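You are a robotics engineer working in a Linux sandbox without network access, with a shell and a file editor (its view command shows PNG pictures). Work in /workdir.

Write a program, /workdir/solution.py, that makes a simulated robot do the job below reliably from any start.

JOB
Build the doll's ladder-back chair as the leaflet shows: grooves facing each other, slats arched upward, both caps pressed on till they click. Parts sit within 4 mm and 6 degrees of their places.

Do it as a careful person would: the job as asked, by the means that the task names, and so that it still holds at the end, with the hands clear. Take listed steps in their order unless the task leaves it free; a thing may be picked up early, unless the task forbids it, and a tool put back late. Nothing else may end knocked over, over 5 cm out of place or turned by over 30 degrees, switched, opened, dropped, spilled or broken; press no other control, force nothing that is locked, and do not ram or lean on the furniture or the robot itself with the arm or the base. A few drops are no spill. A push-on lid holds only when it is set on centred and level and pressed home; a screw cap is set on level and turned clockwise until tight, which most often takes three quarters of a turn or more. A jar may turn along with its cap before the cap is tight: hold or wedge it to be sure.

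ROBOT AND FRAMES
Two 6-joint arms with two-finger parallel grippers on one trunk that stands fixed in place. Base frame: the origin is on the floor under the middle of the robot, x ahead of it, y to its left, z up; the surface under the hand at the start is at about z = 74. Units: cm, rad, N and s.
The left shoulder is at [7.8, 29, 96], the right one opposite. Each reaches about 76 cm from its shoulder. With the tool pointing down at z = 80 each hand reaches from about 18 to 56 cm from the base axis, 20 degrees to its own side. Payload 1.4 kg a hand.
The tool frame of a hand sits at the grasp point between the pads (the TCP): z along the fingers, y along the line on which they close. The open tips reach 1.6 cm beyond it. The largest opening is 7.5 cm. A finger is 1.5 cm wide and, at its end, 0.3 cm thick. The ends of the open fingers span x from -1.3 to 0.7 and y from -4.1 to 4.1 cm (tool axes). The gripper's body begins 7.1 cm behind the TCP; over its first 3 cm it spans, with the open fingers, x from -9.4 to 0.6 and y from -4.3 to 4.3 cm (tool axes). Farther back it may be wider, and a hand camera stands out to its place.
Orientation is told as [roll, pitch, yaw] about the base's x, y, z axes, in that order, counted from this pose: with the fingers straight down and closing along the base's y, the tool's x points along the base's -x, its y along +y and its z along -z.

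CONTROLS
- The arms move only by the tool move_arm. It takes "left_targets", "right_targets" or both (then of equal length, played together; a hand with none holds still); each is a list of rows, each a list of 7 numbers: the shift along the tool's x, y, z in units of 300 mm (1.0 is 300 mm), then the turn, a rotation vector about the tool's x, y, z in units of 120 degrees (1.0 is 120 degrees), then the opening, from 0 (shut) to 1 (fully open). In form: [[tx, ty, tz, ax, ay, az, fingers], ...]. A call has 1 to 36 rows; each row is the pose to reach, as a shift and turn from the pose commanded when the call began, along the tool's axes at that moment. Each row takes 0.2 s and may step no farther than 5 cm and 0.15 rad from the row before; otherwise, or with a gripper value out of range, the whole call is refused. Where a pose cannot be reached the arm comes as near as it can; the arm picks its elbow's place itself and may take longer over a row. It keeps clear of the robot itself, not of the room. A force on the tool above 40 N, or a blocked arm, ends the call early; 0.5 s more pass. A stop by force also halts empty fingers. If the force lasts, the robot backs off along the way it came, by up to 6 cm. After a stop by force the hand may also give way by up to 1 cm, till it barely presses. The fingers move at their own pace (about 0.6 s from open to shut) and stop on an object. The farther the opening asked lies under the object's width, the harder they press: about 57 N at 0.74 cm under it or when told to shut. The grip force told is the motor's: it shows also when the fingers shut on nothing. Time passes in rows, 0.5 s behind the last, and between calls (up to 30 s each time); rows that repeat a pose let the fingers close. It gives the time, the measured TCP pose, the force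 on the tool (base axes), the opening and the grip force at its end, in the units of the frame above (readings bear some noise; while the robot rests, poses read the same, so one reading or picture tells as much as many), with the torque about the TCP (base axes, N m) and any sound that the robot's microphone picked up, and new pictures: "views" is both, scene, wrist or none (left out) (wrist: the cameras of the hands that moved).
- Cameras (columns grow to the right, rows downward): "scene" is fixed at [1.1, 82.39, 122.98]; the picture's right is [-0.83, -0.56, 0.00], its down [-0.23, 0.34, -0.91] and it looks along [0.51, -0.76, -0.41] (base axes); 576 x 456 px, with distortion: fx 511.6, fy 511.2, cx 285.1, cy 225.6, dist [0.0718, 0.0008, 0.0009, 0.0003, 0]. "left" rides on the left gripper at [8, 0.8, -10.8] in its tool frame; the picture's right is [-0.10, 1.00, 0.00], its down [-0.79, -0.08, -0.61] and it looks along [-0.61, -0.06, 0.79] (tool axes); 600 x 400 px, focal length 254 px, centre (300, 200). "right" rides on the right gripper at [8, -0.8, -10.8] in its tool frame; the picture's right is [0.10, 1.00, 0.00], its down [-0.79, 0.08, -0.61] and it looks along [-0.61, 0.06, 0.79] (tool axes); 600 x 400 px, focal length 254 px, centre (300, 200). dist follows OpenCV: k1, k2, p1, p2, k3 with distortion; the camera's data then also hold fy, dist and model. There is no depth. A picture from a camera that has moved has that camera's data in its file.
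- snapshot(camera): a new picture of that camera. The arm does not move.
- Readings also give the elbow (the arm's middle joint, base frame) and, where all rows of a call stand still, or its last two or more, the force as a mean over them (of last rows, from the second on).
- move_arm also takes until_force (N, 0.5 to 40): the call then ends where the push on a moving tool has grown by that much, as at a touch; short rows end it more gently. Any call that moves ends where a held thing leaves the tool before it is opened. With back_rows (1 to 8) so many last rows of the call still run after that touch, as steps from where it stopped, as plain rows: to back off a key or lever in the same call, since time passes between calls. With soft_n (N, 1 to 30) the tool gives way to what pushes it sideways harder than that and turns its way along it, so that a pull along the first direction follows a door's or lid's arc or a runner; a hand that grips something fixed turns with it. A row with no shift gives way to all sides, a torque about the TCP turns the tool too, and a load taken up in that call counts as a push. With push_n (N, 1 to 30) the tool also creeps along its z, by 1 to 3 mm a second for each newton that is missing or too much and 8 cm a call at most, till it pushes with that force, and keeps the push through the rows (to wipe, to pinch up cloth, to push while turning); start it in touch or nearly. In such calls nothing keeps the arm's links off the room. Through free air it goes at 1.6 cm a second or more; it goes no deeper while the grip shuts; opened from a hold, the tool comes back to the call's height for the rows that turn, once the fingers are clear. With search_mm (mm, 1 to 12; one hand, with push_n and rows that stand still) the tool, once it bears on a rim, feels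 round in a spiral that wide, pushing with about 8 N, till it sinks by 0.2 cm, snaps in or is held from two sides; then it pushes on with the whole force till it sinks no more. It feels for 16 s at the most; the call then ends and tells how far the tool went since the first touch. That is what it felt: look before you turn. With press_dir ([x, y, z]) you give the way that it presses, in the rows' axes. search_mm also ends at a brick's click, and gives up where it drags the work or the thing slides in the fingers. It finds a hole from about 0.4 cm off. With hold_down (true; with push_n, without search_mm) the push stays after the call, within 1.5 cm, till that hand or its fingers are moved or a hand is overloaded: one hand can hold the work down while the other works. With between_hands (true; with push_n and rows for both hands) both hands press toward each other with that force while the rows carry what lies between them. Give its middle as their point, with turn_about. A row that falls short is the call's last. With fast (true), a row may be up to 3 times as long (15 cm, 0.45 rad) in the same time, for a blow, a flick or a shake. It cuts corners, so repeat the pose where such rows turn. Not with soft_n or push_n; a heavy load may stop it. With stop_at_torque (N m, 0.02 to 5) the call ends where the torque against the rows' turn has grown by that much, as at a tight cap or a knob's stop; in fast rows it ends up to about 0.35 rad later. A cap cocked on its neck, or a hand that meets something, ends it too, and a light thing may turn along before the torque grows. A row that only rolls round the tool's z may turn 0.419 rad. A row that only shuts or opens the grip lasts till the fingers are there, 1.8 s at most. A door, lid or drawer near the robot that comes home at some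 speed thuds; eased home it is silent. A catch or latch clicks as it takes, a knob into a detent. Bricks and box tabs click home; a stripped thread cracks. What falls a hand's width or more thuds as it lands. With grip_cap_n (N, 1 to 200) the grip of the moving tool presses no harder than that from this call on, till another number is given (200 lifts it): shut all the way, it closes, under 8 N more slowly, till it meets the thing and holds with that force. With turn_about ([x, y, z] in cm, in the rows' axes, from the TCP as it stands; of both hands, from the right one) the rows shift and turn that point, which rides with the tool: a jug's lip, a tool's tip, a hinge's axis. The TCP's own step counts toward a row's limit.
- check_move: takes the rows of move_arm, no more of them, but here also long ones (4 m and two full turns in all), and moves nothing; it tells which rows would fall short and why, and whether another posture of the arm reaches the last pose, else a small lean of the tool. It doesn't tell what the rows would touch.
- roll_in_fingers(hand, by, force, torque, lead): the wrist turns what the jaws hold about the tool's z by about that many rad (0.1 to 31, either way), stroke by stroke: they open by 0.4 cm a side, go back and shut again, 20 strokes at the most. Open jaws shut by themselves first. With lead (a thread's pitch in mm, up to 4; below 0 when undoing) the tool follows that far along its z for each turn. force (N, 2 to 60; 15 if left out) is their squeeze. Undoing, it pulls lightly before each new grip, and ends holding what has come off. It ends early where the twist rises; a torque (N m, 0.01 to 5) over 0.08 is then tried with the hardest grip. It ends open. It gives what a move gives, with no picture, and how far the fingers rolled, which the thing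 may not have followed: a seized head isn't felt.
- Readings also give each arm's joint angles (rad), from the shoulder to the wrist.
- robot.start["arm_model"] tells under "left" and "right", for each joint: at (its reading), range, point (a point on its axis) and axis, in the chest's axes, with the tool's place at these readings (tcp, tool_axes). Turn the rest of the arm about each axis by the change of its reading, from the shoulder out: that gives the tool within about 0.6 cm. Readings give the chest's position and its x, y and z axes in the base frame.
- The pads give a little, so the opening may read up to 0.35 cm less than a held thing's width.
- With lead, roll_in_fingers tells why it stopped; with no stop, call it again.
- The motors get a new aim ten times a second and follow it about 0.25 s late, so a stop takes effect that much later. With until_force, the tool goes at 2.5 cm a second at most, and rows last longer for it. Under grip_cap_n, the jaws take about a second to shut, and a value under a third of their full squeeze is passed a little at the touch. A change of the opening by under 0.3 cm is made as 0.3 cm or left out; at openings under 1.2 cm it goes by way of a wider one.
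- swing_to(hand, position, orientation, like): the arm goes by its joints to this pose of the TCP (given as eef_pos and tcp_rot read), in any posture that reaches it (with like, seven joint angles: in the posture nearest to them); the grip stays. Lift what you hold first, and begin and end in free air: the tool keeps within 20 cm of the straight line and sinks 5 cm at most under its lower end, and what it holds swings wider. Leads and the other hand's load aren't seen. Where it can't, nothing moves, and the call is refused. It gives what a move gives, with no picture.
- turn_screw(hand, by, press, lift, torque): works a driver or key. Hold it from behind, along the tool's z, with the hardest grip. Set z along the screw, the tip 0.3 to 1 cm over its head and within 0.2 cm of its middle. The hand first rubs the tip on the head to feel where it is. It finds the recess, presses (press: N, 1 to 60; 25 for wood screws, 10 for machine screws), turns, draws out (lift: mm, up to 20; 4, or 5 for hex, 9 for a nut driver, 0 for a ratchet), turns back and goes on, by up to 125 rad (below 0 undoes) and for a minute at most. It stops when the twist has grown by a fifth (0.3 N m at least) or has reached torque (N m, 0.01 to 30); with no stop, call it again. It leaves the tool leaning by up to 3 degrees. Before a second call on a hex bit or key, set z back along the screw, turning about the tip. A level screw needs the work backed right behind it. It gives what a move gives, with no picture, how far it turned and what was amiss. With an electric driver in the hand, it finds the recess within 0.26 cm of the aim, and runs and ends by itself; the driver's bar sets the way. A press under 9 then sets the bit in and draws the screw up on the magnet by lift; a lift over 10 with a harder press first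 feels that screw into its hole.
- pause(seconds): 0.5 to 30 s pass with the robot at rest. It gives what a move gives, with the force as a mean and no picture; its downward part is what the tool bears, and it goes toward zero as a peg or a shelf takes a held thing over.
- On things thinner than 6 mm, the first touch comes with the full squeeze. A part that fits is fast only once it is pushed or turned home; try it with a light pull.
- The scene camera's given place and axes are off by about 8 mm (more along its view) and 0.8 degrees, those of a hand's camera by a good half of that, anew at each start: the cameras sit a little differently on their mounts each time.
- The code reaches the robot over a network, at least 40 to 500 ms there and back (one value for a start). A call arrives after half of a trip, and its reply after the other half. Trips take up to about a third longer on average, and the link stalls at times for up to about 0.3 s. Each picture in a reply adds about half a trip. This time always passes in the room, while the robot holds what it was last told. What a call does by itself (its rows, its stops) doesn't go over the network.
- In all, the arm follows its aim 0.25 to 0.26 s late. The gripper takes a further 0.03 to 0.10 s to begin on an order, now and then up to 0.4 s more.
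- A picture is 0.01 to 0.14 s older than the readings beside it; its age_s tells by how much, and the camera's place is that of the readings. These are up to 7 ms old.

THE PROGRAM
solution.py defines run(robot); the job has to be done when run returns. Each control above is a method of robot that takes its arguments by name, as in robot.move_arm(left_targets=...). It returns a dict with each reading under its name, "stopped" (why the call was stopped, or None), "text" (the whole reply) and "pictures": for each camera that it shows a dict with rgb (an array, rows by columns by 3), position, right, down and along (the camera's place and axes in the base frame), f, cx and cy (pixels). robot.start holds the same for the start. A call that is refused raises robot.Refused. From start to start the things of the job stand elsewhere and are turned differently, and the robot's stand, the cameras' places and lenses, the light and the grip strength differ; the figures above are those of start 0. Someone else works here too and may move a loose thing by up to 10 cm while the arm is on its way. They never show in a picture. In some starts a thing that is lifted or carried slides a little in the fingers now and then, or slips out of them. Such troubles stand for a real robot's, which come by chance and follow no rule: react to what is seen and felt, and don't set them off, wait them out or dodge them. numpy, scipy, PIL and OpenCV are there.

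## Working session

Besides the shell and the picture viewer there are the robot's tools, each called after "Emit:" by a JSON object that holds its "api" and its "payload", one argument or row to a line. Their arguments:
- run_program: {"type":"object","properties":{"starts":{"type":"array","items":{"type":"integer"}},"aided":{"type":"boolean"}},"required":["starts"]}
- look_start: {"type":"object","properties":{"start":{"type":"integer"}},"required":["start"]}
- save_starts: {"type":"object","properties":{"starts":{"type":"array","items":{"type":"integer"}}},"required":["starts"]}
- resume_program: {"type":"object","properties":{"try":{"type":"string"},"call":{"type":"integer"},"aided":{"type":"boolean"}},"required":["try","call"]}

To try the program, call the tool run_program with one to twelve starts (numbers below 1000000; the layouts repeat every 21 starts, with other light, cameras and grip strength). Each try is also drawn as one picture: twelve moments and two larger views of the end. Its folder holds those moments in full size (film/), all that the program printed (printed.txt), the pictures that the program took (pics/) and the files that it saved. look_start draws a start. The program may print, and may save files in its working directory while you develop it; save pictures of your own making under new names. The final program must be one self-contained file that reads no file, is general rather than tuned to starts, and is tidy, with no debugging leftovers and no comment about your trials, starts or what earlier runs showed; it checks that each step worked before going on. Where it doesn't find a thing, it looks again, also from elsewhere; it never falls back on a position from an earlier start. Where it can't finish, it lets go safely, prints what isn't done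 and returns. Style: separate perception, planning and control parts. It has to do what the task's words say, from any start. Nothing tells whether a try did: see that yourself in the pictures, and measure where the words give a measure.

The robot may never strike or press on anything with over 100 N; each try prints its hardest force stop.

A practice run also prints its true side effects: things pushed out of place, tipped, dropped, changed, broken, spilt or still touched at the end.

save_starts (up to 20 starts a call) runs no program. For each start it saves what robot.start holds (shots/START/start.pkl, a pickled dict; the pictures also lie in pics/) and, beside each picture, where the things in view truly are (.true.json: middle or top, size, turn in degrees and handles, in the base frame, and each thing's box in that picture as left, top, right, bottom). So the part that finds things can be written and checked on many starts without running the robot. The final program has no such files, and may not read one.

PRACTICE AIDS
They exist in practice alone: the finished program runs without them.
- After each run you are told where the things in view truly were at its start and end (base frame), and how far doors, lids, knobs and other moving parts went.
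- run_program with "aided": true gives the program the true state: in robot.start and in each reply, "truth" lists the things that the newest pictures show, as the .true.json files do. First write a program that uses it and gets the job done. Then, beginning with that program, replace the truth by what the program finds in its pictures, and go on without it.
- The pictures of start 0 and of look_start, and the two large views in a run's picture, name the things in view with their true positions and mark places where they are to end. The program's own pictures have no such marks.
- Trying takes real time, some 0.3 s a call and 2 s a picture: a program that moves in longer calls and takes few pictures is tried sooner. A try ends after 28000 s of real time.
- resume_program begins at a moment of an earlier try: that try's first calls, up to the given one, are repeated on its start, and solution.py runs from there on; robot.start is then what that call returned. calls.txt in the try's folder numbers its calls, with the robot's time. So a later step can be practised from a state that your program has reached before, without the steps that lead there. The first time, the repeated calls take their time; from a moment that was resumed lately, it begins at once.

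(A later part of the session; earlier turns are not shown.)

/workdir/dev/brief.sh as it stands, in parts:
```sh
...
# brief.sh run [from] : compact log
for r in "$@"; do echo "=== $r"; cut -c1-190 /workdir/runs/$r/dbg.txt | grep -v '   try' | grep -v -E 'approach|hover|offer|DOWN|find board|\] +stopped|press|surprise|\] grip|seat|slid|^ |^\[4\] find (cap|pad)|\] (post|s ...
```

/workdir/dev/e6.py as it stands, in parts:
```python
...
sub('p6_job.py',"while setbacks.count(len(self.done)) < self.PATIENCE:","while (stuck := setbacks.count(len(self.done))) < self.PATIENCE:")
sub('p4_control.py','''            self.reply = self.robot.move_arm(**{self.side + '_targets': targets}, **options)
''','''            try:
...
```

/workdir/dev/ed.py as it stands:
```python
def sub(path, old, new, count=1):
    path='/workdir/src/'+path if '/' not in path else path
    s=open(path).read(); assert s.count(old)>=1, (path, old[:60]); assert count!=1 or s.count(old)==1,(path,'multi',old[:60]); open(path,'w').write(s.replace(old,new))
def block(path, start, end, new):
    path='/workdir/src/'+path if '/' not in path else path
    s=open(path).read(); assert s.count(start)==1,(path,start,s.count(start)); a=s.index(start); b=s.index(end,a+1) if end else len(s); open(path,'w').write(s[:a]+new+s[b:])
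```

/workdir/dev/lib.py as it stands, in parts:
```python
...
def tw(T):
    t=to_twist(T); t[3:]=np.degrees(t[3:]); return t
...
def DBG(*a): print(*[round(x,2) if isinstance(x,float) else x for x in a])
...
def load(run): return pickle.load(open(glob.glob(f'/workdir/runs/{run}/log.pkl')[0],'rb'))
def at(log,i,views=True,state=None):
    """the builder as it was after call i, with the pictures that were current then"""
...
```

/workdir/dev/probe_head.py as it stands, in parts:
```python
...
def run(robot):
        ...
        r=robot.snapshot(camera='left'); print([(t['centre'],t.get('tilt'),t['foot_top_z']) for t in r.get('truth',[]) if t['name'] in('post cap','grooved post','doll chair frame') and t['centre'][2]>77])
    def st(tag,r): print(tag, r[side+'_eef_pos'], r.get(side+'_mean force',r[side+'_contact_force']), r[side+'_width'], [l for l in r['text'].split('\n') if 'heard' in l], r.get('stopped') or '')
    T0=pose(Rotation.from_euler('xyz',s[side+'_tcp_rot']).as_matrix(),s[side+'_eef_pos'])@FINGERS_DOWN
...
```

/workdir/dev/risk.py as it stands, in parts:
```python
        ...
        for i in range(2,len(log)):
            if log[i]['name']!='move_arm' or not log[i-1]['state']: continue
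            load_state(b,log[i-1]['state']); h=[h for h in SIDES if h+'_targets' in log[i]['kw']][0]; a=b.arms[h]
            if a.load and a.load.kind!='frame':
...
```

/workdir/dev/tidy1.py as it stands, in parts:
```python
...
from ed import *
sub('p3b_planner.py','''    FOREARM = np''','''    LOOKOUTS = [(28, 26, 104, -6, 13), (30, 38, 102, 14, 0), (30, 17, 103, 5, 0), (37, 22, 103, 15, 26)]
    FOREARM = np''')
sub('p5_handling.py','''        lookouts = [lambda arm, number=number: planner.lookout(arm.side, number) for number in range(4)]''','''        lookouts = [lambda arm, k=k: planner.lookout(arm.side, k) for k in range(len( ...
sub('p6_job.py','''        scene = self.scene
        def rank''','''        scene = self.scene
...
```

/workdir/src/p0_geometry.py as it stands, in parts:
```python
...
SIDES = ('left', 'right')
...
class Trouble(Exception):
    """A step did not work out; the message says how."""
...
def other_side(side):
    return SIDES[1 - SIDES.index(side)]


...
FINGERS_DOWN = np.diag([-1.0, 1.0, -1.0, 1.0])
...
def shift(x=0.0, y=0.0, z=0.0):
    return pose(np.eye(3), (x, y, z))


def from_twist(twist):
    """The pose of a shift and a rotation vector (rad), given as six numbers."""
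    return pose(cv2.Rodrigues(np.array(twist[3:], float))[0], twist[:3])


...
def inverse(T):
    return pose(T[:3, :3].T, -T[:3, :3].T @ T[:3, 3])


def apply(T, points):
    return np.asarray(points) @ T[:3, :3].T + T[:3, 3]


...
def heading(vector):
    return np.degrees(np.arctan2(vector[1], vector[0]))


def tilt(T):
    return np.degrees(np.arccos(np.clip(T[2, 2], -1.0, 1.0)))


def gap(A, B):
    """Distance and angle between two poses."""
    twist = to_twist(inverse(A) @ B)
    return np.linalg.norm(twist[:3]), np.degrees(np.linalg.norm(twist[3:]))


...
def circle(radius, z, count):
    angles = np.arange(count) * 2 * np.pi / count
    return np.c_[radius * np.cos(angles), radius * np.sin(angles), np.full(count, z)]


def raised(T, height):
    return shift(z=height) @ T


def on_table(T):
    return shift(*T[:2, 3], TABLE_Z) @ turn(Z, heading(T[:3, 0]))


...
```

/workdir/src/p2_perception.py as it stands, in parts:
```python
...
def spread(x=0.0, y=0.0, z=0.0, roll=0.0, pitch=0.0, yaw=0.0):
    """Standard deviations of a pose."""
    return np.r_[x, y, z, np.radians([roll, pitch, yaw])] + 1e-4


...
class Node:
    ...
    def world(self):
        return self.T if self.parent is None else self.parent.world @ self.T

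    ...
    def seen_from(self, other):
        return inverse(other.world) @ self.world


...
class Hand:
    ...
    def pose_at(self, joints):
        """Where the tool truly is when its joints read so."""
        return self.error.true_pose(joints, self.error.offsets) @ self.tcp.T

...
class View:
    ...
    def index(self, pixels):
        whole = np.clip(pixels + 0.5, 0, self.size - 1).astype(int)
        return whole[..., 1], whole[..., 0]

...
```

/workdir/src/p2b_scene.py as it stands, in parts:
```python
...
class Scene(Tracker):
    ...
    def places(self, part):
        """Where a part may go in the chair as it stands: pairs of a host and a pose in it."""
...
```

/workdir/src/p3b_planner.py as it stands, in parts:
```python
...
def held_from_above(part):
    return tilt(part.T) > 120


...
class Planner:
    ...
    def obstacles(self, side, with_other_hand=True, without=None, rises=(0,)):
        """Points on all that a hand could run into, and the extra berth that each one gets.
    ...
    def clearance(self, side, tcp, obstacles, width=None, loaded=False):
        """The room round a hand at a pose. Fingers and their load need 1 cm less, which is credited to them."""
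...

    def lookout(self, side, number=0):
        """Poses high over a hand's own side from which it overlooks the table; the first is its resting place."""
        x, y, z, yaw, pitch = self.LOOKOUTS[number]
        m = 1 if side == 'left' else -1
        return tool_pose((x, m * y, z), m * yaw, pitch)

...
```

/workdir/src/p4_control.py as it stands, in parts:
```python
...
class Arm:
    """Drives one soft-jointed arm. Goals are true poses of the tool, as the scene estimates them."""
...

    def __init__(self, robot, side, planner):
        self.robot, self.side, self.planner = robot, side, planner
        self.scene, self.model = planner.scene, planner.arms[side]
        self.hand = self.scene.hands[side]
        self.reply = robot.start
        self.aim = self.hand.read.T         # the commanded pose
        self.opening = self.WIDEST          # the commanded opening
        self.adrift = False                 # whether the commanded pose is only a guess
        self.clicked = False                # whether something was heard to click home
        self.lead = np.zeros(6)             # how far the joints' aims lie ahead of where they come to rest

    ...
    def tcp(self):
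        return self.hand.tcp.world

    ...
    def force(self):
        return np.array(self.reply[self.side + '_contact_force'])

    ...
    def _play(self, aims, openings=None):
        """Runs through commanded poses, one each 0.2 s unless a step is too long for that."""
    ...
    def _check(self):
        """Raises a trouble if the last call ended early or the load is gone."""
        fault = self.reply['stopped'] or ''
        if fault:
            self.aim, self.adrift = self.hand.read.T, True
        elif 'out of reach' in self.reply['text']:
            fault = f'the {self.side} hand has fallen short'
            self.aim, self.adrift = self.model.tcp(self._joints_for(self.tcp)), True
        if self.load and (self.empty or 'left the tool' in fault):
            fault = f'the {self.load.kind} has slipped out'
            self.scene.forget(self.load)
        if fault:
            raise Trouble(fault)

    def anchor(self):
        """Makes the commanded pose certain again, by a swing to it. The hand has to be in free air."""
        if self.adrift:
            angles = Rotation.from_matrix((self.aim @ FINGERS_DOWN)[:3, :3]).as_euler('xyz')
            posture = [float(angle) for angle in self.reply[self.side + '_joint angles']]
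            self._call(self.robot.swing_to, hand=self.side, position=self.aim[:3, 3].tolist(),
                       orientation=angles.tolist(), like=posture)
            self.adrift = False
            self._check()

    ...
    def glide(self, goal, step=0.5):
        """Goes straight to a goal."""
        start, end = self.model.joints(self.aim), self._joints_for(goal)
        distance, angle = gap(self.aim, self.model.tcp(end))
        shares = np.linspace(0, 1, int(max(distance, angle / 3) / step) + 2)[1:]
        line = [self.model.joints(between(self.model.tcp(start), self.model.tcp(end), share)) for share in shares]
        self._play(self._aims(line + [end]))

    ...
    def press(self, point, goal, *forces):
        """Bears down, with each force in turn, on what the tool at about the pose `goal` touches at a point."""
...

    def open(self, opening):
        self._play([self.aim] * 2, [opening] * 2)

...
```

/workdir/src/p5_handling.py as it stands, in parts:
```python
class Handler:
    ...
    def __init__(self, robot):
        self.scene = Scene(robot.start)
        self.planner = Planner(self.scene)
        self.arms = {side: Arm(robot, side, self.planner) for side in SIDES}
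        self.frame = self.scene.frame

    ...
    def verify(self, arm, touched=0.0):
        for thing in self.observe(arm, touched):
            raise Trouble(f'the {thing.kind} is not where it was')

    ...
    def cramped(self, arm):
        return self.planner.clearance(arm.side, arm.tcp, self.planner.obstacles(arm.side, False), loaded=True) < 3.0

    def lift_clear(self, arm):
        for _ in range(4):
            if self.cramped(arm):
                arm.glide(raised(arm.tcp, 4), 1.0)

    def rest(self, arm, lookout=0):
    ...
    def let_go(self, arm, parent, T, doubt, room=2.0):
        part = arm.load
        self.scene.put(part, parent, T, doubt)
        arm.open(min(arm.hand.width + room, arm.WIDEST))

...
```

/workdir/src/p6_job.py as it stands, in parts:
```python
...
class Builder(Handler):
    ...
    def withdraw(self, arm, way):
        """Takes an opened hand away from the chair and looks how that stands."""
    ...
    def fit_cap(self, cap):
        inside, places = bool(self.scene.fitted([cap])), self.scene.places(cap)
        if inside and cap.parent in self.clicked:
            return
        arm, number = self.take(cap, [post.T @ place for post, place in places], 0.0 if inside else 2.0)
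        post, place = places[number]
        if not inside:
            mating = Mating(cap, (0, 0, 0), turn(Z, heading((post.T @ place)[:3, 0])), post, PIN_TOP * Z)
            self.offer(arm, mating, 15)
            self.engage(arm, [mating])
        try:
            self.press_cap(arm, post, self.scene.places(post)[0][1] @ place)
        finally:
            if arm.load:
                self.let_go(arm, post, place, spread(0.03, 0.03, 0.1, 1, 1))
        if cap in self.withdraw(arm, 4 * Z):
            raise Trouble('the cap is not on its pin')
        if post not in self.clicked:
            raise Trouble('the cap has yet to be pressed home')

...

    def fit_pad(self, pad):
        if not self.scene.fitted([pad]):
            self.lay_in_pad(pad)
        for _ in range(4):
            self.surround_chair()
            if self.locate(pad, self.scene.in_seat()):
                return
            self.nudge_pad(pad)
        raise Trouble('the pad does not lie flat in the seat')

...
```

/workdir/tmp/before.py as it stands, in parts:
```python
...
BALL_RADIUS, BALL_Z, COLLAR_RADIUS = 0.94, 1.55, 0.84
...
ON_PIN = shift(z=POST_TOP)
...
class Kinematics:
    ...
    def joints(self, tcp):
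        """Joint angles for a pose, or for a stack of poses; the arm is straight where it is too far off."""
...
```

```bash
cd /workdir; f=runs/038_start147/dbg.txt; n=$(grep -n 'cap has slipped' $f | head -1 | cut -d: -f1); sed -n "$((n-4)),\$p" $f | grep -v '   try\|gauge\|sits' | sed -E 's/( [a-z]{2}[LR][0-9]{2}){5,}.*$//; s/\(the readings.*//' | cut -c1-140 | head -90
```

```text
[325] approach cap [-0.   -0.09 -0.02 -0.21  0.12 -0.7 ] boL84 caL78
[327] grip 1.7 [-0.2  0.1  1. ]
[331]     heard: thud | stopped in row 14 (left hand): the held thing left the tool; the commanded pose is now the measured one
[331] TROUBLE the cap has slipped out 
[337] find cap True [35.68 24.51 74.92] 115.29 86.0
[337] view right 22.97 far 17 off 4 seat 0.7
[338] view left 34.0 far 29 off 5 seat 1.0
[341] inspect [('po', 76), ('po', 76), ('sl', 74), ('sl', 72), ('sl', 74), ('ca', 65)]
[341] cap left [ -0.99   0.     1.75   0.   110.     0.  ] 0.0
[345] approach cap [ 0.65  0.07 -2.76  0.53  0.59 -1.05] boL81 caL79
[347] approach cap [-0.08  0.03  0.01 -0.21 -0.32 -0.02] boL83 caL75
[349] grip 1.68 [0.2 1.3 0.5]
[356] view right 26.11 far 20 off -4 seat 1.0
[360] offer [-0.07 -0.01  2.44] [   1.33   -0.04    1.47   -0.45 -110.04   -0.71]
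[363] offer [-0.04 -0.02  1.09]
[366] hover [-0.02 -0.04  0.39] [0.41 0.18 0.04] poR70
[369] DOWN [ 0.02 -0.03 -0.55] [-0.4  0.5  0.6] caR65
[372] press [1] [-0.02 -0.05 14.96] [ 0.8 -0.3  3. ] 0.44 0.44 0.21
[374]     heard: snap
[377] TROUBLE the cap has yet to be pressed home 
[384] view right 24.16 far 20 off 4 seat 0.8
[385] view left 28.15 far 23 off 5 seat 1.0
[388] inspect [('po', 75), ('po', 76), ('sl', 73), ('sl', 75), ('sl', 75), ('ca', 60)]
[388] cap left [ -0.39   0.     2.03   0.   155.     0.  ] 0.0
[392] approach cap [-1.07  0.15 -2.08 -0.23  1.16 -0.32]
[394] approach cap [-0.01  0.07 -0.07  0.01  0.12  0.23]
[396] grip 1.68 [1.2 0.7 0.4]
[399] press [4] [-0.08 -0.08 15.02] [0.  0.7 3.9] 0.9 0.22 0.11
[402] press [9] [-0.1  -0.09 15.03] [1.6 0.  8.4] 1.22 0.36 0.16
[405] press [18, 9] [-0.13 -0.09 15.05] [-0.3  0.5  8. ] 1.37 0.39 0.2
[408] press [23, 9] [-0.15 -0.1  15.06] [-0.5  1.1  7. ] 1.57 0.32 0.19
[411] press [28] [-0.17 -0.13 13.91] [ 1.1  0.5 25. ] 1.91 0.5 0.36
[412]     stopped in row 1 (left hand): the force on the tool passed its limit at 40 N 
[412] TROUBLE stopped in row 1 (left hand): the force on the tool passed its limit at 40 N 
[420] view right 24.15 far 20 off 4 seat 0.8
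[421] view left 28.62 far 23 off -8 seat 1.0
[424] inspect [('po', 76), ('po', 73), ('sl', 76), ('sl', 74), ('sl', 78), ('ca', 67)]
[424] cap left [ -0.47   0.     1.96   0.   145.     0.  ] 0.0
[428] approach cap [-1.85 -0.02 -2.72  0.03 -0.34  0.19]
[430] approach cap [-0.45  0.02 -0.66  0.19 -1.24 -0.  ]
[432] approach cap [-0.06  0.08 -0.18 -0.1  -0.25  0.04]
[434] grip 1.7 [-0.8  0.6 -0.2]
[437] press [4] [-0.15 -0.14 15.  ] [-0.4  0.2  3.4] 0.24 0.11 0.15
[440] press [9] [-0.17 -0.16 15.01] [-0.5  1.1  9.8] 0.31 0.39 0.25
[443] press [18, 9] [-0.1  -0.08 14.94] [-0.9  1.1 10. ] 1.95 1.18 0.78
[446] press [23, 9] [-0.08 -0.08 14.94] [ 0.   0.5 10. ] 2.45 1.2 0.76
[449] press [28] [-0.1  -0.12 13.82] [ 0.   0.7 27. ] 1.38 1.06 0.82
[450]     stopped in row 1 (left hand): the force on the tool passed its limit at 40 N 
[450] TROUBLE stopped in row 1 (left hand): the force on the tool passed its limit at 40 N 
[458] view right 24.15 far 20 off 4 seat 0.8
[459] view left 28.61 far 23 off -8 seat 1.0
[462] inspect [('po', 77), ('po', 73), ('sl', 75), ('sl', 74), ('sl', 79), ('ca', 66)]
[462] cap left [ -0.5   -0.18   1.87 -23.51 133.31   9.74] 0.0
[466] approach cap [-1.78 -0.03 -1.92 -0.23  0.96  0.92]
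[468] approach cap [-0.55  0.12 -0.53 -0.03 -0.84 -0.89]
[470] approach cap [ 0.04 -0.09  0.01 -0.04  0.2   0.17]
[472] grip 1.7 [-0.2  0.8  0.5]
[475] press [4] [ 0.02 -0.04 14.95] [0.3 0.7 3.8] 2.21 0.53 0.26
[478] press [9] [ 0.02 -0.03 14.97] [0.3 0.8 9.5] 2.96 0.52 0.27
[481] press [18, 9] [ 0.04  0.   14.92] [-1.2  0.6  9.9] 3.45 1.05 0.59
[484] press [23, 9] [ 0.02 -0.01 14.94] [ 0.1 -0.2  9.1] 3.25 0.91 0.51
[485]     stopped in row 23 (left hand): the arm was blocked; the commanded pose is now the measured one
[486] TROUBLE stopped in row 23 (left hand): the arm was blocked; the commanded pose is now the measured one 
[494] view right 24.4 far 20 off 5 seat 0.8
[495] view left 28.26 far 23 off -7 seat 1.0
[498] inspect [('po', 74), ('po', 79), ('sl', 77), ('sl', 70), ('sl', 76), ('ca', 64)]
[498] cap left [ -0.37   0.13   2.03  26.96 152.91  -5.98] 0.0
[502] approach cap [-1.08  0.   -2.3  -0.05  1.13 -0.95]
[504] approach cap [ 0.    0.07  0.07 -0.16 -0.18  0.37]
[506] grip 1.7 [0.9 0.4 0.7]
[509] press [4] [-0.07 -0.03 14.98] [ 1.2 -0.3  4.3] 0.78 0.22 0.15
[512] press [9] [-0.06 -0.03 14.96] [0.6 0.5 8.5] 1.45 0.18 0.15
[515] press [18, 9] [-0.08 -0.04 14.97] [ 0.8  0.3 10.1] 1.92 0.27 0.15
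[518] press [23, 9] [-0.08 -0.04 14.99] [ 1.3 -0.4  8.6] 1.88 0.3 0.15
[521] press [28] [-0.56 -0.16 14.25] [ 0.8 -1.  24.6] 2.58 0.18 0.27
[522]     stopped in row 1 (left hand): the force on the tool passed its limit at 40 N 
[522] TROUBLE stopped in row 1 (left hand): the force on the tool passed its limit at 40 N 
[530] view right 24.24 far 20 off 4 seat 0.8
[531] view left 28.37 far 23 off -7 seat 1.0
[534] inspect [('po', 79), ('po', 71), ('sl', 75), ('sl', 73), ('sl', 78), ('ca', 61)]
[534] cap left [ -0.37   0.13   2.03  26.96 152.91  -5.98] 0.0
[538] approach cap [-1.23 -0.   -2.89 -0.66  0.57 -0.59]
[540] approach cap [ 0.07 -0.06  0.09 -0.09 -0.23  0.15]
[542] grip 1.7 [ 1.8 -0.5  0.6]
[545] press [4] [-0.06 -0.05 14.96] [ 1.7 -1.1  4.6] 1.08 0.34 0.22
[548] press [9] [-0.06 -0.05 14.96] [ 1.4 -0.8 10.1] 1.17 0.27 0.34
[551] press [18, 9] [-0.05 -0.04 14.97] [-1.   0.9  9.2] 1.03 0.1 0.34
[554] press [23, 9] [-0.06 -0.03 14.97] [0.8 0.8 8.8] 0.77 0.09 0.28
[557] press [28] [-0.27 -0.09 14.48] [ 0.7  1.3 24.7] 1.65 0.16 0.25
[562] pad right [   0.28   -0.      2.73 -179.32    0.     15.69] 0.0
```

View /workdir/runs/038_start147/film.png

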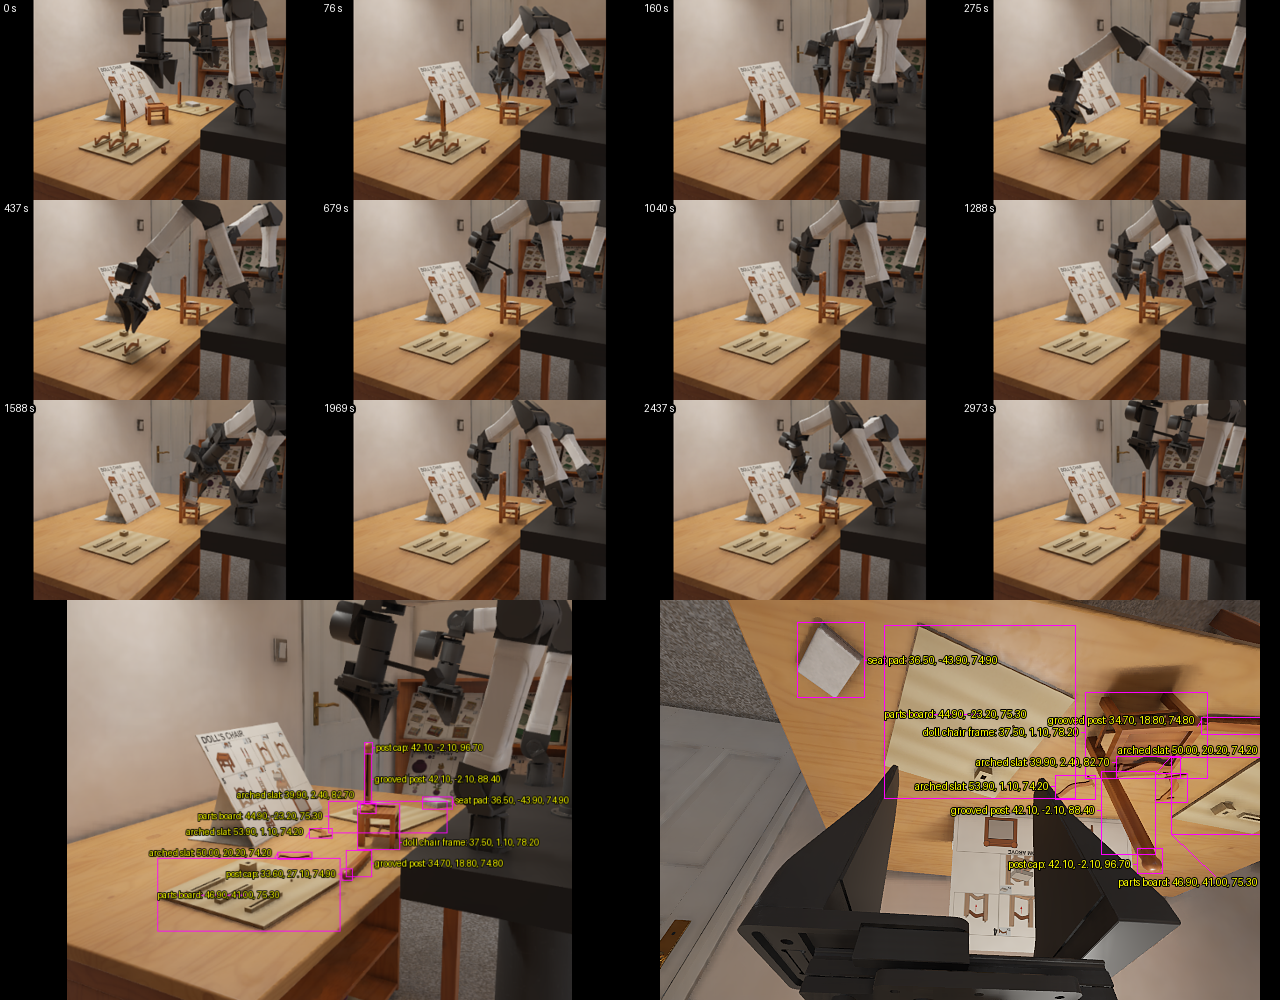

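```bash
cd /workdir; f=runs/038_start147/dbg.txt; n=$(grep -n '^\[562\] pad' $f | head -1 | cut -d: -f1); sed -n "$n,\$p" $f | grep -v '   try\|sits' | sed -E 's/( [a-z]{2}[LR][0-9]{2}){7,}.*$//; s/\(the readings.*//' | cut -c1-140 | head -96
```

```text
[562] pad right [   0.28   -0.      2.73 -179.32    0.     15.69] 0.0
[565] approach pad [-1.84  1.02 -2.86 -1.76 -2.18  0.17] paR61 boR74 leR86
[567] approach pad [-1.04  0.64 -0.5  -1.05 -1.41  0.28] paR58 boR73 leR86
[569] approach pad [-0.87  0.63 -0.31 -1.04 -1.13  0.15] paR60 boR73 leR86
[571] approach pad [-0.95  0.71 -0.39 -0.76 -1.53  0.06] paR60 boR72 leR86
[573] approach pad [-0.87  0.67 -0.38 -0.89 -1.31 -0.08] paR60 boR72 leR86
[576] grip 0.0 [0.7 0.3 4.4]
[577] TROUBLE the fingers did not close on the pad 
[585] find pad True [ 48.13 -24.51  75.63] 149.84 0.0
[585] view right 24.19 far 20 off 4 seat 0.8
[586] view left 28.63 far 23 off -8 seat 1.0
[589] inspect [('po', 78), ('po', 74), ('sl', 77), ('sl', 71), ('sl', 79), ('ca', 64), ('ca', 79)]
[589] pad right [   0.28   -0.      2.73 -179.32    0.     15.69] 0.0
[592] approach pad [-1.52  0.71 -2.56 -1.86 -1.3   0.03] paR64 boR72 leR86
[594] approach pad [-1.18  0.75 -0.66 -1.35 -1.95  0.32] paR59 boR70 leR86
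[596] approach pad [-1.04  0.73 -0.56 -1.06 -1.54  0.32] paR58 boR72 leR86
[598] approach pad [-1.07  0.68 -0.56 -1.05 -1.29  0.45] paR59 boR71 leR86
[600] approach pad [-1.12  0.69 -0.54 -1.13 -1.4   0.05] paR62 boR72 leR86
[602] pad right [   0.28   -0.      2.73 -179.32    0.     15.69] 0.0
[605] approach pad [-1.25  0.7  -2.17 -0.93 -1.34  0.13] paR61 boR74 leR86
[607] approach pad [-1.25  0.8  -0.84 -1.53 -1.56  0.48] paR59 boR72 leR86
[609] approach pad [-1.25  0.86 -0.64 -1.17 -1.79  0.08] paR61 boR71 leR86
[611] approach pad [-1.13  0.86 -0.45 -1.3  -1.78  0.19] paR60 boR70 leR86
[613] approach pad [-1.1   0.77 -0.58 -1.05 -1.55  0.27] paR61 boR70 leR86
[615] pad right [   0.28   -0.      2.73 -179.32    0.     15.69] 0.0
[618] approach pad [-1.5   0.79 -2.41 -1.42 -1.47 -0.03] paR61 boR72 leR86
[620] approach pad [-1.26  0.8  -0.63 -1.43 -1.86  0.26] paR59 boR71 leR86
[622] approach pad [-1.15  0.86 -0.68 -1.21 -1.59  0.33] paR61 boR71 leR86
[624] approach pad [-1.09  0.8  -0.52 -1.2  -1.38 -0.04] paR61 boR71 leR86
[626] approach pad [-1.06  0.72 -0.34 -1.06 -1.69  0.4 ] paR58 boR71 leR86
[628] pad right [   0.28   -0.      2.73 -179.32    0.     15.69] 0.0
[631] approach pad [-1.39  0.61 -2.26 -1.06 -1.25  0.45] paR63 boR73 leR86
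[633] approach pad [-1.21  0.88 -0.82 -1.22 -1.84  0.14] paR61 boR72 leR86
[635] approach pad [-1.19  0.87 -0.56 -1.35 -1.79  0.16] paR61 boR72 leR86
[637] approach pad [-1.14  0.81 -0.56 -1.1  -1.77  0.15] paR60 boR70 leR86
[639] approach pad [-1.13  0.81 -0.6  -1.27 -1.46  0.35] paR63 boR71 leR86
[641] pad right [   0.28   -0.      2.73 -179.32    0.     15.69] 0.0
[644] approach pad [-1.46  0.74 -2.35 -1.45 -1.6  -0.29] paR61 boR73 leR86
[646] approach pad [-1.07  0.77 -0.62 -1.2  -1.59  0.62] paR60 boR72 leR86
[648] approach pad [-1.07  0.81 -0.66 -0.98 -1.8   0.04] paR61 boR71 leR86
[650] approach pad [-1.03  0.64 -0.44 -0.96 -1.33  0.28] paR61 boR72 leR86
[652] approach pad [-1.01  0.68 -0.4  -1.15 -1.13  0.33] paR60 boR71 leR86
[654] pad right [   0.28   -0.      2.73 -179.32    0.     15.69] 0.0
[657] approach pad [-1.36  0.7  -2.32 -1.27 -1.32 -0.09] paR62 boR73 leR86
[659] approach pad [-1.23  0.87 -0.75 -1.43 -1.75  0.72] paR61 boR71 leR86
[661] approach pad [-1.34  0.87 -0.74 -1.29 -2.08  0.07] paR62 boR71 leR86
[663] approach pad [-1.2   0.82 -0.61 -1.22 -1.74  0.1 ] paR60 boR70 leR86
[665] approach pad [-1.16  0.71 -0.47 -1.21 -1.42  0.51] paR60 boR71 leR86
[667] pad right [   0.28   -0.      2.73 -179.32    0.     15.69] 0.0
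[670] approach pad [-1.47  0.76 -2.35 -1.31 -1.61  0.17] paR62 boR73 leR86
[672] approach pad [-1.13  0.8  -0.64 -1.33 -1.57  0.35] paR62 boR71 leR86
[674] approach pad [-1.05  0.74 -0.54 -1.22 -1.32  0.1 ] paR59 boR71 leR86
[676] approach pad [-1.05  0.79 -0.54 -1.02 -1.55  0.19] paR61 boR71 leR86
[678] approach pad [-1.05  0.77 -0.39 -1.16 -1.7   0.4 ] paR58 boR71 leR86
[680] TROUBLE no hand gets a good hold of the pad 
[686] view right 24.17 far 20 off 4 seat 0.8
[687] view left 28.57 far 23 off -8 seat 1.0
[690] inspect [('po', 78), ('po', 72), ('sl', 75), ('sl', 72), ('sl', 79), ('ca', 58), ('ca', 73)]
[690] pad right [   0.28   -0.      2.73 -179.32    0.     15.69] 0.0
[693] approach pad [-1.58  0.86 -2.59 -2.01 -1.71  0.13] paR63 boR73 leR86
[695] approach pad [-1.02  0.69 -0.53 -1.06 -1.46  0.62] paR61 boR72 leR86
[697] approach pad [-1.06  0.68 -0.55 -0.97 -1.37  0.01] paR59 boR72 leR86
[699] approach pad [-0.95  0.73 -0.37 -1.06 -1.35  0.23] paR57 boR71 leR86
[701] approach pad [-1.06  0.74 -0.51 -0.83 -1.45  0.19] paR59 boR71 leR86
[703] pad right [   0.28   -0.      2.73 -179.32    0.     15.69] 0.0
[706] approach pad [-1.46  0.73 -2.25 -1.34 -1.63 -0.19] paR62 boR73 leR86
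[708] approach pad [-1.23  0.82 -0.77 -1.31 -1.74  0.63] paR62 boR72 leR86
[710] approach pad [-1.24  0.83 -0.7  -1.32 -1.88  0.11] paR61 boR71 leR86
[712] approach pad [-1.15  0.69 -0.65 -1.41 -1.33  0.57] paR60 boR72 leR86
[714] approach pad [-1.12  0.84 -0.6  -1.18 -1.42  0.21] paR63 boR71 leR86
[716] pad right [   0.28   -0.      2.73 -179.32    0.     15.69] 0.0
[719] approach pad [-1.51  0.88 -2.29 -1.41 -1.7   0.22] paR62 boR72 leR86
[721] approach pad [-1.01  0.74 -0.69 -1.19 -1.7   0.43] paR58 boR72 leR86
[723] approach pad [-0.92  0.61 -0.43 -0.71 -1.12  0.02] paR58 boR72 leR86
[725] approach pad [-1.15  0.73 -0.54 -0.96 -1.49  0.42] paR62 boR72 leR86
[727] approach pad [-1.2   0.88 -0.49 -1.37 -1.77 -0.  ] paR61 boR71 leR86
[729] pad right [   0.55   -0.      2.76 -177.27    0.     31.26] 0.0
[732] approach pad [-1.88  0.88 -2.29 -1.8  -1.8   0.05] paR59 boR73 leR86
[734] approach pad [-1.07  0.75 -0.39 -1.15 -1.29  0.22] paR61 boR70 leR86
[736] approach pad [-1.1   0.7  -0.33 -1.05 -1.18  0.25] paR59 boR71 leR86
[738] approach pad [-1.1   0.77 -0.33 -0.94 -1.43  0.31] paR60 boR70 leR86
[740] approach pad [-0.81  0.54 -0.25 -0.58 -0.94  0.67] paR58 boR71 leR86
[743] grip 5.45 [ 0.3 -0.2  0.8]
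[746] gauge [0.64]
[749] gauge [0.69]
[750] view left 46.25 far 29 off -70 seat 1.0
[754] offer [0.34 0.94 2.6 ] [   1.58   -0.03    2.98 -176.54    0.42   33.94]
[757] astray ['cap']
[757] offer [-0.19  0.38  1.21]
[760] hover [-0.19  0.26  0.7 ] [ 0.41 -0.09 -0.15] paR65
[763] hover [-0.2   0.34  0.75] [ 0.59 -0.07 -0.06] paR66
[766] hover [-0.25  0.35  0.79] [ 0.53 -0.24 -0.04] paR65
[769] hover [-0.31  0.39  0.83] [ 0.67 -0.44  0.08] paR65
[772] hover [-0.31  0.36  0.81] [ 0.57 -0.71 -0.11] paR65
[775] hover [-0.26  0.38  0.84] [ 0.57 -0.21 -0.19] paR66
[778] hover [-0.21  0.43  0.8 ] [ 0.7  -0.13 -0.15] paR66
```

```bash
cd /workdir/dev; cat > s53.py <<'E'
from lib import *
for run in ['038_start147','038_start141','037_start135','038_start142']:
    log=load(run)
    for i,l in enumerate(log):
        if l['name']=='move_arm' and l['r']['stopped']:
            h=[h for h in SIDES if h+'_targets' in l['kw']][0]; o=other_side(h)
            rs=[j for j in range(len(log)) if log[j]['name'] in('move_arm','swing_to')]; k=rs.index(i)
            seq=[]
            for j in rs[k-1:k+5]:
                if j>i and (o+'_targets' in log[j]['kw']): break
                seq.append('%d%s %s'%(j,log[j]['name'][0],np.array(log[j]['r'][o+'_eef_pos'])-log[i-1]['state']['arms'][o][0][:3,3]))
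            print(run[-3:],i,h,l['r']['stopped'][18:60],'|',*seq)
    print('   leads',*['%d %s'%(i,(log[i]['state']['arms']['right'][2]*1000).round()) for i in (300,len(log)-1)])
E
python s53.py; f=../runs/038_start147/dbg.txt; n=$(grep -n '^\[778\] hover' $f | head -1 | cut -d: -f1); sed -n "$n,\$p" $f | grep -v '   try\|sits\|hover\|gauge\|offer' | sed -E 's/( [a-z]{2}[LR][0-9]{2}){3,}.*$//; s/\(the readings.*//' | cut -c1-100 | uniq -f1 | head -30
```

```text
147 331 left (left hand): the held thing left the tool; | 329m [0.26 0.26 0.19] 331m [0.25 0.24 0.18] 332m [0.25 0.28 0.17] 333s [0.25 0.28 0.17] 334m [0.25 0.28 0.17]
147 412 left left hand): the force on the tool passed i | 409m [0.4  0.3  0.17] 412m [0.41 0.31 0.16] 413m [0.41 0.31 0.16] 414m [0.41 0.3  0.16] 415m [0.41 0.31 0.17] 416s [0.41 0.3  0.17]
147 450 left left hand): the force on the tool passed i | 447m [0.55 0.3  0.06] 450m [0.55 0.31 0.05] 451m [0.55 0.31 0.05] 452m [0.55 0.31 0.05] 453m [0.55 0.31 0.05] 454s [0.55 0.32 0.05]
147 485 left (left hand): the arm was blocked; the comm | 482m [ 0.68  0.41 -0.02] 485m [ 0.69  0.41 -0.03] 486m [ 0.69  0.41 -0.03] 487m [ 0.69  0.41 -0.03] 488m [ 0.69  0.41 -0.03] 489m [ 0.69  0.41 -0.02]
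147 522 left left hand): the force on the tool passed i | 519m [ 0.9   0.41 -0.01] 522m [ 0.9   0.42 -0.02] 523m [ 0.9   0.42 -0.02] 524m [ 0.9   0.42 -0.02] 525m [ 0.9   0.42 -0.02] 526s [ 0.9   0.42 -0.02]
   leads 300 [ -6. -14.   8.  -9.   8.  -6.] 1329 [-29.  -3.  30.  -5.  12.  15.]
141 14 left left hand): the held thing left the tool;  | 13m [-0.22  0.14 -0.03] 14m [-0.22  0.14 -0.03] 15m [-0.23  0.16 -0.03] 16s [-0.23  0.16 -0.03] 17m [-0.23  0.16 -0.03]
141 227 left left hand): the held thing left the tool;  | 226m [-0.4   0.13 -0.25] 227m [-0.4   0.13 -0.25]
   leads 300 [ -6.  -3.  14. -26.  18. -10.] 481 [-12.  -3.   7. -18.  -3.   4.]
135 170 left left hand): the force on the tool passed i | 169m [ 0.01  0.01 -0.28] 170m [ 0.02  0.   -0.32] 171m [ 0.01  0.   -0.32]
135 383 right (right hand): the held thing left the tool | 381m [ 0.18 -0.12 -0.04] 383m [ 0.16 -0.11 -0.06] 384m [ 0.17 -0.13 -0.06] 385s [ 0.17 -0.13 -0.06]
   leads 300 [ -4.   2.   6. -10.   8.  -6.] 452 [-4.  9.  5. -8.  4. -5.]
142 78 left (left hand): the held thing left the tool; | 76m [ 0.1   0.14 -0.02] 78m [ 0.08  0.14 -0.02] 79m [ 0.07  0.17 -0.02] 80s [ 0.08  0.16 -0.02] 81m [ 0.08  0.16 -0.02]
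   leads 300 [-10.   8.   5.  -5.   4.  -3.] 416 [-8.  7.  7. -8.  0. -2.]
[781] astray ['cap']
[805] TROUBLE the pad does not go in 
[819] view left 46.04 far 29 off -67 seat 1.0
[826] astray ['cap']
[874] TROUBLE the pad does not go in 
[888] view left 46.08 far 29 off -68 seat 1.0
[895] astray ['cap']
[943] TROUBLE the pad does not go in 
[949] lay down right [ 35.91 -43.93  74.52]
[960] view right 24.17 far 20 off 4 seat 0.8
[961] view left 29.29 far 23 off -11 seat 1.0
[964] inspect [('po', 79), ('po', 76), ('sl', 76), ('sl', 75), ('sl', 79), ('ca', 61), ('ca', 79)]
[964] pad right [  0.     0.     2.65 180.    -0.     0.  ] 0.0
[967] approach pad [-0.21  0.24 -3.24 -1.48 -0.16  0.64] paR60 boR84
[969] approach pad [-0.59  0.05 -0.24 -0.17 -0.67 -0.06] paR58 boR84
[971] approach pad [-0.56  0.09 -0.1  -0.37 -0.74 -0.06] paR58 boR84
[973] approach pad [-0.56  0.16 -0.27 -0.11 -0.56  0.27] paR58 boR84
[975] approach pad [-0.68 -0.   -0.49 -0.08 -1.14 -0.08] paR59 boR84
[978] grip 5.5 [-0.3 -0.4  0.3]
[985] view left 49.51 far 29 off 33 seat 1.0
[1040] TROUBLE the pad does not go in 
[1044]     heard: thud
[1050] astray ['cap', 'slat', 'post', 'slat', 'slat']
[1054] view left 58.31 far 29 off 39 seat 1.0
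[1058] astray ['cap', 'slat', 'post', 'slat', 'slat']
[1109] TROUBLE the pad does not go in 
[1119] astray ['cap', 'cap', 'slat', 'post', 'slat', 'slat']
[1123] view left 58.26 far 29 off 39 seat 1.0
[1127] astray ['cap', 'slat', 'post', 'slat', 'slat']
[1139] astray ['slat', 'post', 'slat', 'slat']
```

```bash
cd /workdir/dev; cat > s54.py <<'E'
from lib import *
log=load('038_start147')
for i in list(range(806,811))+list(range(1040,1047)):
    l=log[i]; b=at(log,i,False); P=b.planner
    h=[h for h in SIDES if h+'_targets' in l['kw']]
    print(i,l['stack'][1:-2],h,len(l['kw'][h[0]+'_targets']) if h else '',*['%s %s %.1f/%.1f'%(s[0],b.arms[s].tcp[:3,3].round(1),P.clearance(s,b.arms[s].tcp,P.obstacles(s,False),loaded=True),P.clearance(s,b.arms[s].tcp,P.obstacles(s),loaded=True)) for s in SIDES], l['r'].get(h[0]+'_contact_force') if h else '')
    if h:
        b0=at(log,i-1,False); a=b0.arms[h[0]]; ob=b0.planner.obstacles(h[0],False)
        Ts=[a.hand.pose_at(a.model.joints(a.aim@from_twist(np.array(r[:6])*np.repeat([30,np.radians(120)],3)))-a.lead) for r in l['kw'][h[0]+'_targets']]
        print('      ',np.array([b0.planner.clearance(h[0],T,ob,loaded=True) for T in Ts]).round(1))
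b=at(log,1040,False); print([tw(b.arms[s].tcp@FINGERS_DOWN)[3:] for s in SIDES], b.frame.position, heading(b.frame.world[:3,0]))
E
python s54.py; python - <<'E'
import pickle,cv2,numpy as np
log=pickle.load(open('/workdir/runs/038_start147/log.pkl','rb'))
ims=[list(log[i]['r']['pictures'].values())[0]['rgb'][::-1,::-1,::-1] for i in (1039,1040)]
cv2.imwrite('/workdir/tmp/a.png',np.hstack(ims))
E
```

```text
806 ['build', 'back_off', 'rest', 'travel', 'follow'] ['left'] 10 l [ 28.   25.9 103.9] 4.0/4.0 r [36.3  1.3 87.3] 1.4/1.4 [-0.9, 0.5, -0.9]
       [4. 4. 4. 4. 4. 4. 4. 4. 4. 4.]
807 ['build', 'back_off', 'lift_clear', 'glide'] ['right'] 6 l [ 28.   25.9 103.9] 4.0/4.0 r [36.4  1.4 90.3] 1.3/1.3 [1.0, -0.5, -0.4]
       [1.5 1.4 1.4 1.4 1.4 1.4]
808 ['build', 'back_off', 'lift_clear', 'glide'] ['right'] 4 l [ 28.   25.9 103.9] 4.0/4.0 r [36.4  1.5 93.2] 1.3/1.3 [-0.4, 0.6, -1.1]
       [1.4 1.5 1.4 1.4]
809 ['build', 'back_off', 'lift_clear', 'glide'] ['right'] 4 l [ 28.   25.9 103.9] 4.0/4.0 r [36.6  1.7 96.8] 1.2/1.2 [-0.1, -0.1, -0.7]
       [1.4 1.4 1.3 1.3]
810 ['build', 'back_off', 'lift_clear', 'glide'] ['right'] 5 l [ 28.   25.9 103.9] 4.0/4.0 r [ 36.7   1.9 100.8] 1.3/1.3 [-0.8, -1.6, -0.9]
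       [1.2 1.2 1.1 1.4 1.4]
1040 ['build', 'work', 'fit_pad', 'lay_in_pad', 'engage', 'verify', 'observe'] []  l [48.6  9.1 93.6] 4.0/4.0 r [36.4  1.9 86.9] 1.2/1.2 
1041 ['build', 'back_off', 'rest', 'travel', 'follow'] ['left'] 36 l [ 28.1  26.  103.8] 4.0/4.0 r [36.4  1.9 86.8] 1.3/1.3 [0.5, 0.5, 0.5]
       [4. 4. 4. 4. 4. 4. 4. 4. 4. 4. 4. 4. 4. 4. 4. 4. 4. 4. 4. 4. 4. 4. 4. 4. 4. 4. 4. 4. 4. 4. 4. 4. 4. 4. 4. 4.]
1042 ['build', 'back_off', 'lift_clear', 'glide'] ['right'] 6 l [ 28.1  26.  103.8] 4.0/4.0 r [36.5  1.9 89.8] 0.9/0.9 [-0.4, 0.2, -0.4]
       [1.4 1.5 1.3 1.1 1.2 1.2]
1043 ['build', 'back_off', 'lift_clear', 'glide'] ['right'] 4 l [ 28.1  26.  103.8] 4.0/4.0 r [36.6  2.1 93.4] 1.1/1.1 [0.0, -0.3, -0.7]
       [1.2 1.3 1.3 1.3]
1044 ['build', 'back_off', 'lift_clear', 'glide'] ['right'] 5 l [ 28.1  26.  103.8] 4.0/4.0 r [36.8  2.4 97.6] 1.0/1.0 [-1.2, -1.7, -0.8]
       [1.2 1.2 1.1 1.1 1.1]
1045 ['build', 'back_off', 'lift_clear', 'glide'] ['right'] 6 l [ 28.1  26.  103.8] 4.0/4.0 r [ 37.4   3.3 102. ] 2.6/2.6 [-1.4, -2.6, -1.7]
       [1.  1.  1.1 1.7 2.4 2.4]
1046 ['build', 'back_off', 'rest', 'travel', 'follow'] ['right'] 19 l [ 28.1  26.  103.8] 4.0/4.0 r [ 28.2 -25.2 103.7] 4.0/4.0 [0.2, 0.7, 0.8]
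       [3.2 3.9 4.  4.  4.  4.  4.  4.  4.  4.  4.  4.  4.  4.  4.  4.  4.  4.  4. ]
[array([-25.87, -31.98, -79.26]), array([-15.38, -10.91, 103.23])] [37.86  1.08 73.99] -74.94185334753753
```

View /workdir/tmp/a.png

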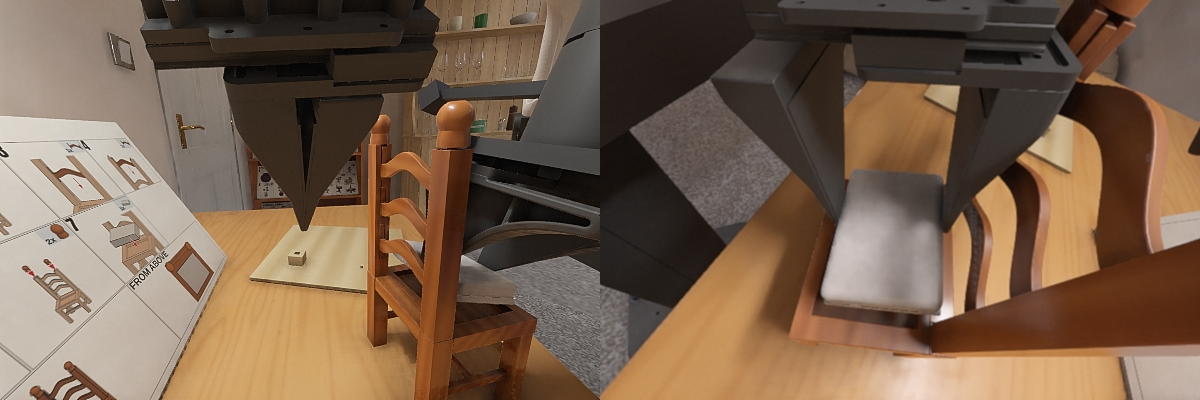

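```bash
cd /workdir/dev; python - <<'E'
from ed import *
# a stop re-anchors both arms
sub('p4_control.py',"""    def __init__(self, robot, side, planner):
        self.robot, self.side, self.planner = robot, side, planner
""","""    def __init__(self, robot, side, planner, arms):
        self.robot, self.side, self.planner, self.arms = robot, side, planner, arms
""")
sub('p4_control.py','''        """Raises a trouble if the last call ended early or the load is gone."""
''','''        """Raises a trouble if the last call ended early, which resets both arms' aims, or if the load is gone."""
''')
sub('p4_control.py',"""        if fault:
            self.aim, self.adrift = self.hand.read.T, True
""","""        if fault:
            for arm in self.arms.values():
                arm.aim, arm.adrift = arm.hand.read.T, True
""")
sub('p5_handling.py',"""        self.arms = {side: Arm(robot, side, self.planner) for side in SIDES}
""","""        self.arms = {}
        for side in SIDES:
            self.arms[side] = Arm(robot, side, self.planner, self.arms)
""")
# retreat that gains room
sub('p3b_planner.py',"""    def lookout(self""",'''    def retreat(self, side):
        """A pose a little higher than a hand is, and aside too if that gains it room all the way there."""
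        tcp, obstacles = self.scene.hands[side].tcp.world, self.obstacles(side, False)
        steps = np.vstack([4 * Z, circle(1.5, 4, 8)])
        rooms = np.array([[self.clearance(side, shift(*share * step) @ tcp, obstacles, loaded=True)
                           for share in (0.25, 0.5, 0.75, 1)] for step in steps])
        gains = (rooms - rooms[0]).min(1)
        return shift(*steps[gains.argmax() if gains.max() > 0.2 else 0]) @ tcp

    def lookout(self''')
sub('p5_handling.py',"""            if self.cramped(arm):
                arm.glide(raised(arm.tcp, 4), 1.0)
""","""            if self.cramped(arm):
                arm.glide(self.planner.retreat(arm.side), 1.0)
""")
# caps
block('p6_job.py',"        try:\n            self.press_cap(","    def fit_pad",'''        try:
            firm = self.press_cap(arm, post, self.scene.places(post)[0][1] @ place)
        finally:
            if arm.load:
                arm.press(cap.position, arm.tcp, 0)
                arm.slacken()
                self.let_go(arm, post, place, spread(0.03, 0.03, 0.1, 1, 1))
        if arm.clicked or firm:
            self.clicked.append(post)
        if cap in self.withdraw(arm, 4 * Z):
            raise Trouble('the cap is not on its pin')
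        if post not in self.clicked:
            raise Trouble('the cap has yet to be pressed home')

    def press_cap(self, arm, post, home):
        """Presses the cap in hand straight down, ever harder till it clicks. One held from the side is only set on.

        Sounds are heard only during a call, so the push comes in strokes. Tells whether the cap bore the hardest one,
        as only a cap that is home does.
        """
        cap, arm.clicked = arm.load, False
        home = on_table(self.frame.world) @ home
        goal = home @ inverse(cap.T)
        for forces in ([4], [9], [18, 9], [22, 9], [24]) if held_from_above(cap) else ([1],):
            goal = shift(*apply(home, BALL_Z * Z) - apply(goal @ cap.T, BALL_Z * Z)) @ goal
            arm.press(cap.position, goal, *forces)
            if arm.clicked:
                break
            self.verify(arm, 1.0)
            DBG('press', forces, cap.seen_from(post)[:3, 3], arm.force, tilt(cap.seen_from(post)), tilt(post.world), tilt(self.frame.world))
            if tilt(self.frame.world) > 3 or gap(cap.world, post.world @ ON_PIN)[0] > 0.7:
                raise Trouble('the cap does not go down straight')
        return arm.force[2] > 19

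''')
sub('p4_control.py',"""    def open(self, opening):
""",'''    def slacken(self):
        """Eases the squeeze off step by step, so that the fingers don't flick what they hold as they open."""
        openings = np.repeat(self.hand.width + np.arange(-0.6, 0.5, 0.32), 2)
        self._play([self.aim] * len(openings), openings)

    def open(self, opening):
''')
E
grep -n "def follow" -A14 ../src/p2_perception.py | tail -18; cat x_res.py; sed -n 112,116p ../src/p0_geometry.py
cat > s55.py <<'E'
from lib import *
import collections
acc=collections.Counter()
for run in ['038_start147','038_start141']:
    log=load(run)
    for i,l in enumerate(log):
        if l['name']=='snapshot' and l['state'] and i+1<len(log) and log[i+1]['name']!='snapshot' and (run[-1]=='1' or i in(805,1040)):
            b=at(log,i,False)
            for a in b.arms.values():
                if b.cramped(a):
                    d=b.planner.retreat(a.side)[:3,3]-a.tcp[:3,3]; d=b.frame.world[:3,:3].T@d
                    acc[a.load and a.load.kind,'/'.join(s for s in l['stack'][2:5]),tuple(d[:2].round(0)+0)]+=1
for k,v in acc.items(): print(v,k[0],k[1],np.array(k[2]))
E
export OMP_NUM_THREADS=1 OPENBLAS_NUM_THREADS=1; python s55.py
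```

```text
107-        self.read = Node('reading', None, read_pose(start, side))
108-        self.error = Misreading(self.read, self.arm)
--
321:    def follow(self, reply, moved):
322-        """Takes in the readings after a hand has moved; older pictures no longer hold."""
323-        self.views = {}
324-        for side, hand in self.hands.items():
325-            now = read_pose(reply, side)
326-            distance, angle = gap(hand.read.T, now)
327-            kept = np.exp(-(0.2 * (side == moved) + distance + angle / 3) / 15)
328-            hand.read.T, hand.tcp.T = now, from_twist(kept * to_twist(hand.tcp.T))
329-            hand.error.follow()
330-            self.covariance[hand.tcp.slot, :] *= kept
331-            self.covariance[:, hand.tcp.slot] *= kept
332-            self.loosen(hand.tcp, self.DRIFT * np.sqrt(1 - kept ** 2))
333-            hand.open_to(reply[side + '_width'])
334-
335-    def see(self, side, picture):
def main(robot):
    b=resumed(robot,'021_start50',333)
    b.fit_slat(b.to_do()[0])
    b.back_off(False)
def circle(radius, z, count):
    angles = np.arange(count) * 2 * np.pi / count
    return np.c_[radius * np.cos(angles), radius * np.sin(angles), np.full(count, z)]


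3 pad work/fit_pad/lay_in_pad [ 0. -1.]
2 pad work/fit_pad/lay_in_pad [0. 0.]
11 None work/fit_post/take [0. 0.]
5 post work/fit_post/offer [0. 0.]
8 post work/fit_post/engage [0. 0.]
3 post work/fit_post/observe [0. 0.]
2 None work/fit_post/withdraw [0. 0.]
11 None work/fit_slat/thread_slat [0. 0.]
23 slat work/fit_slat/thread_slat [0. 0.]
7 None work/fit_cap/take [0. 0.]
6 cap work/fit_cap/offer [0. 0.]
8 cap work/fit_cap/engage [0. 0.]
4 cap work/fit_cap/press_cap [0. 0.]
2 None work/fit_cap/withdraw [0. 0.]
5 None work/fit_pad/lay_in_pad [0. 0.]
1 pad work/fit_pad/lay_in_pad [ 1. -1.]
1 pad work/fit_pad/lay_in_pad [-1. -1.]
1 None work/fit_pad/lay_in_pad [ 0. -1.]
1 None work/fit_pad/locate [0. 0.]
```

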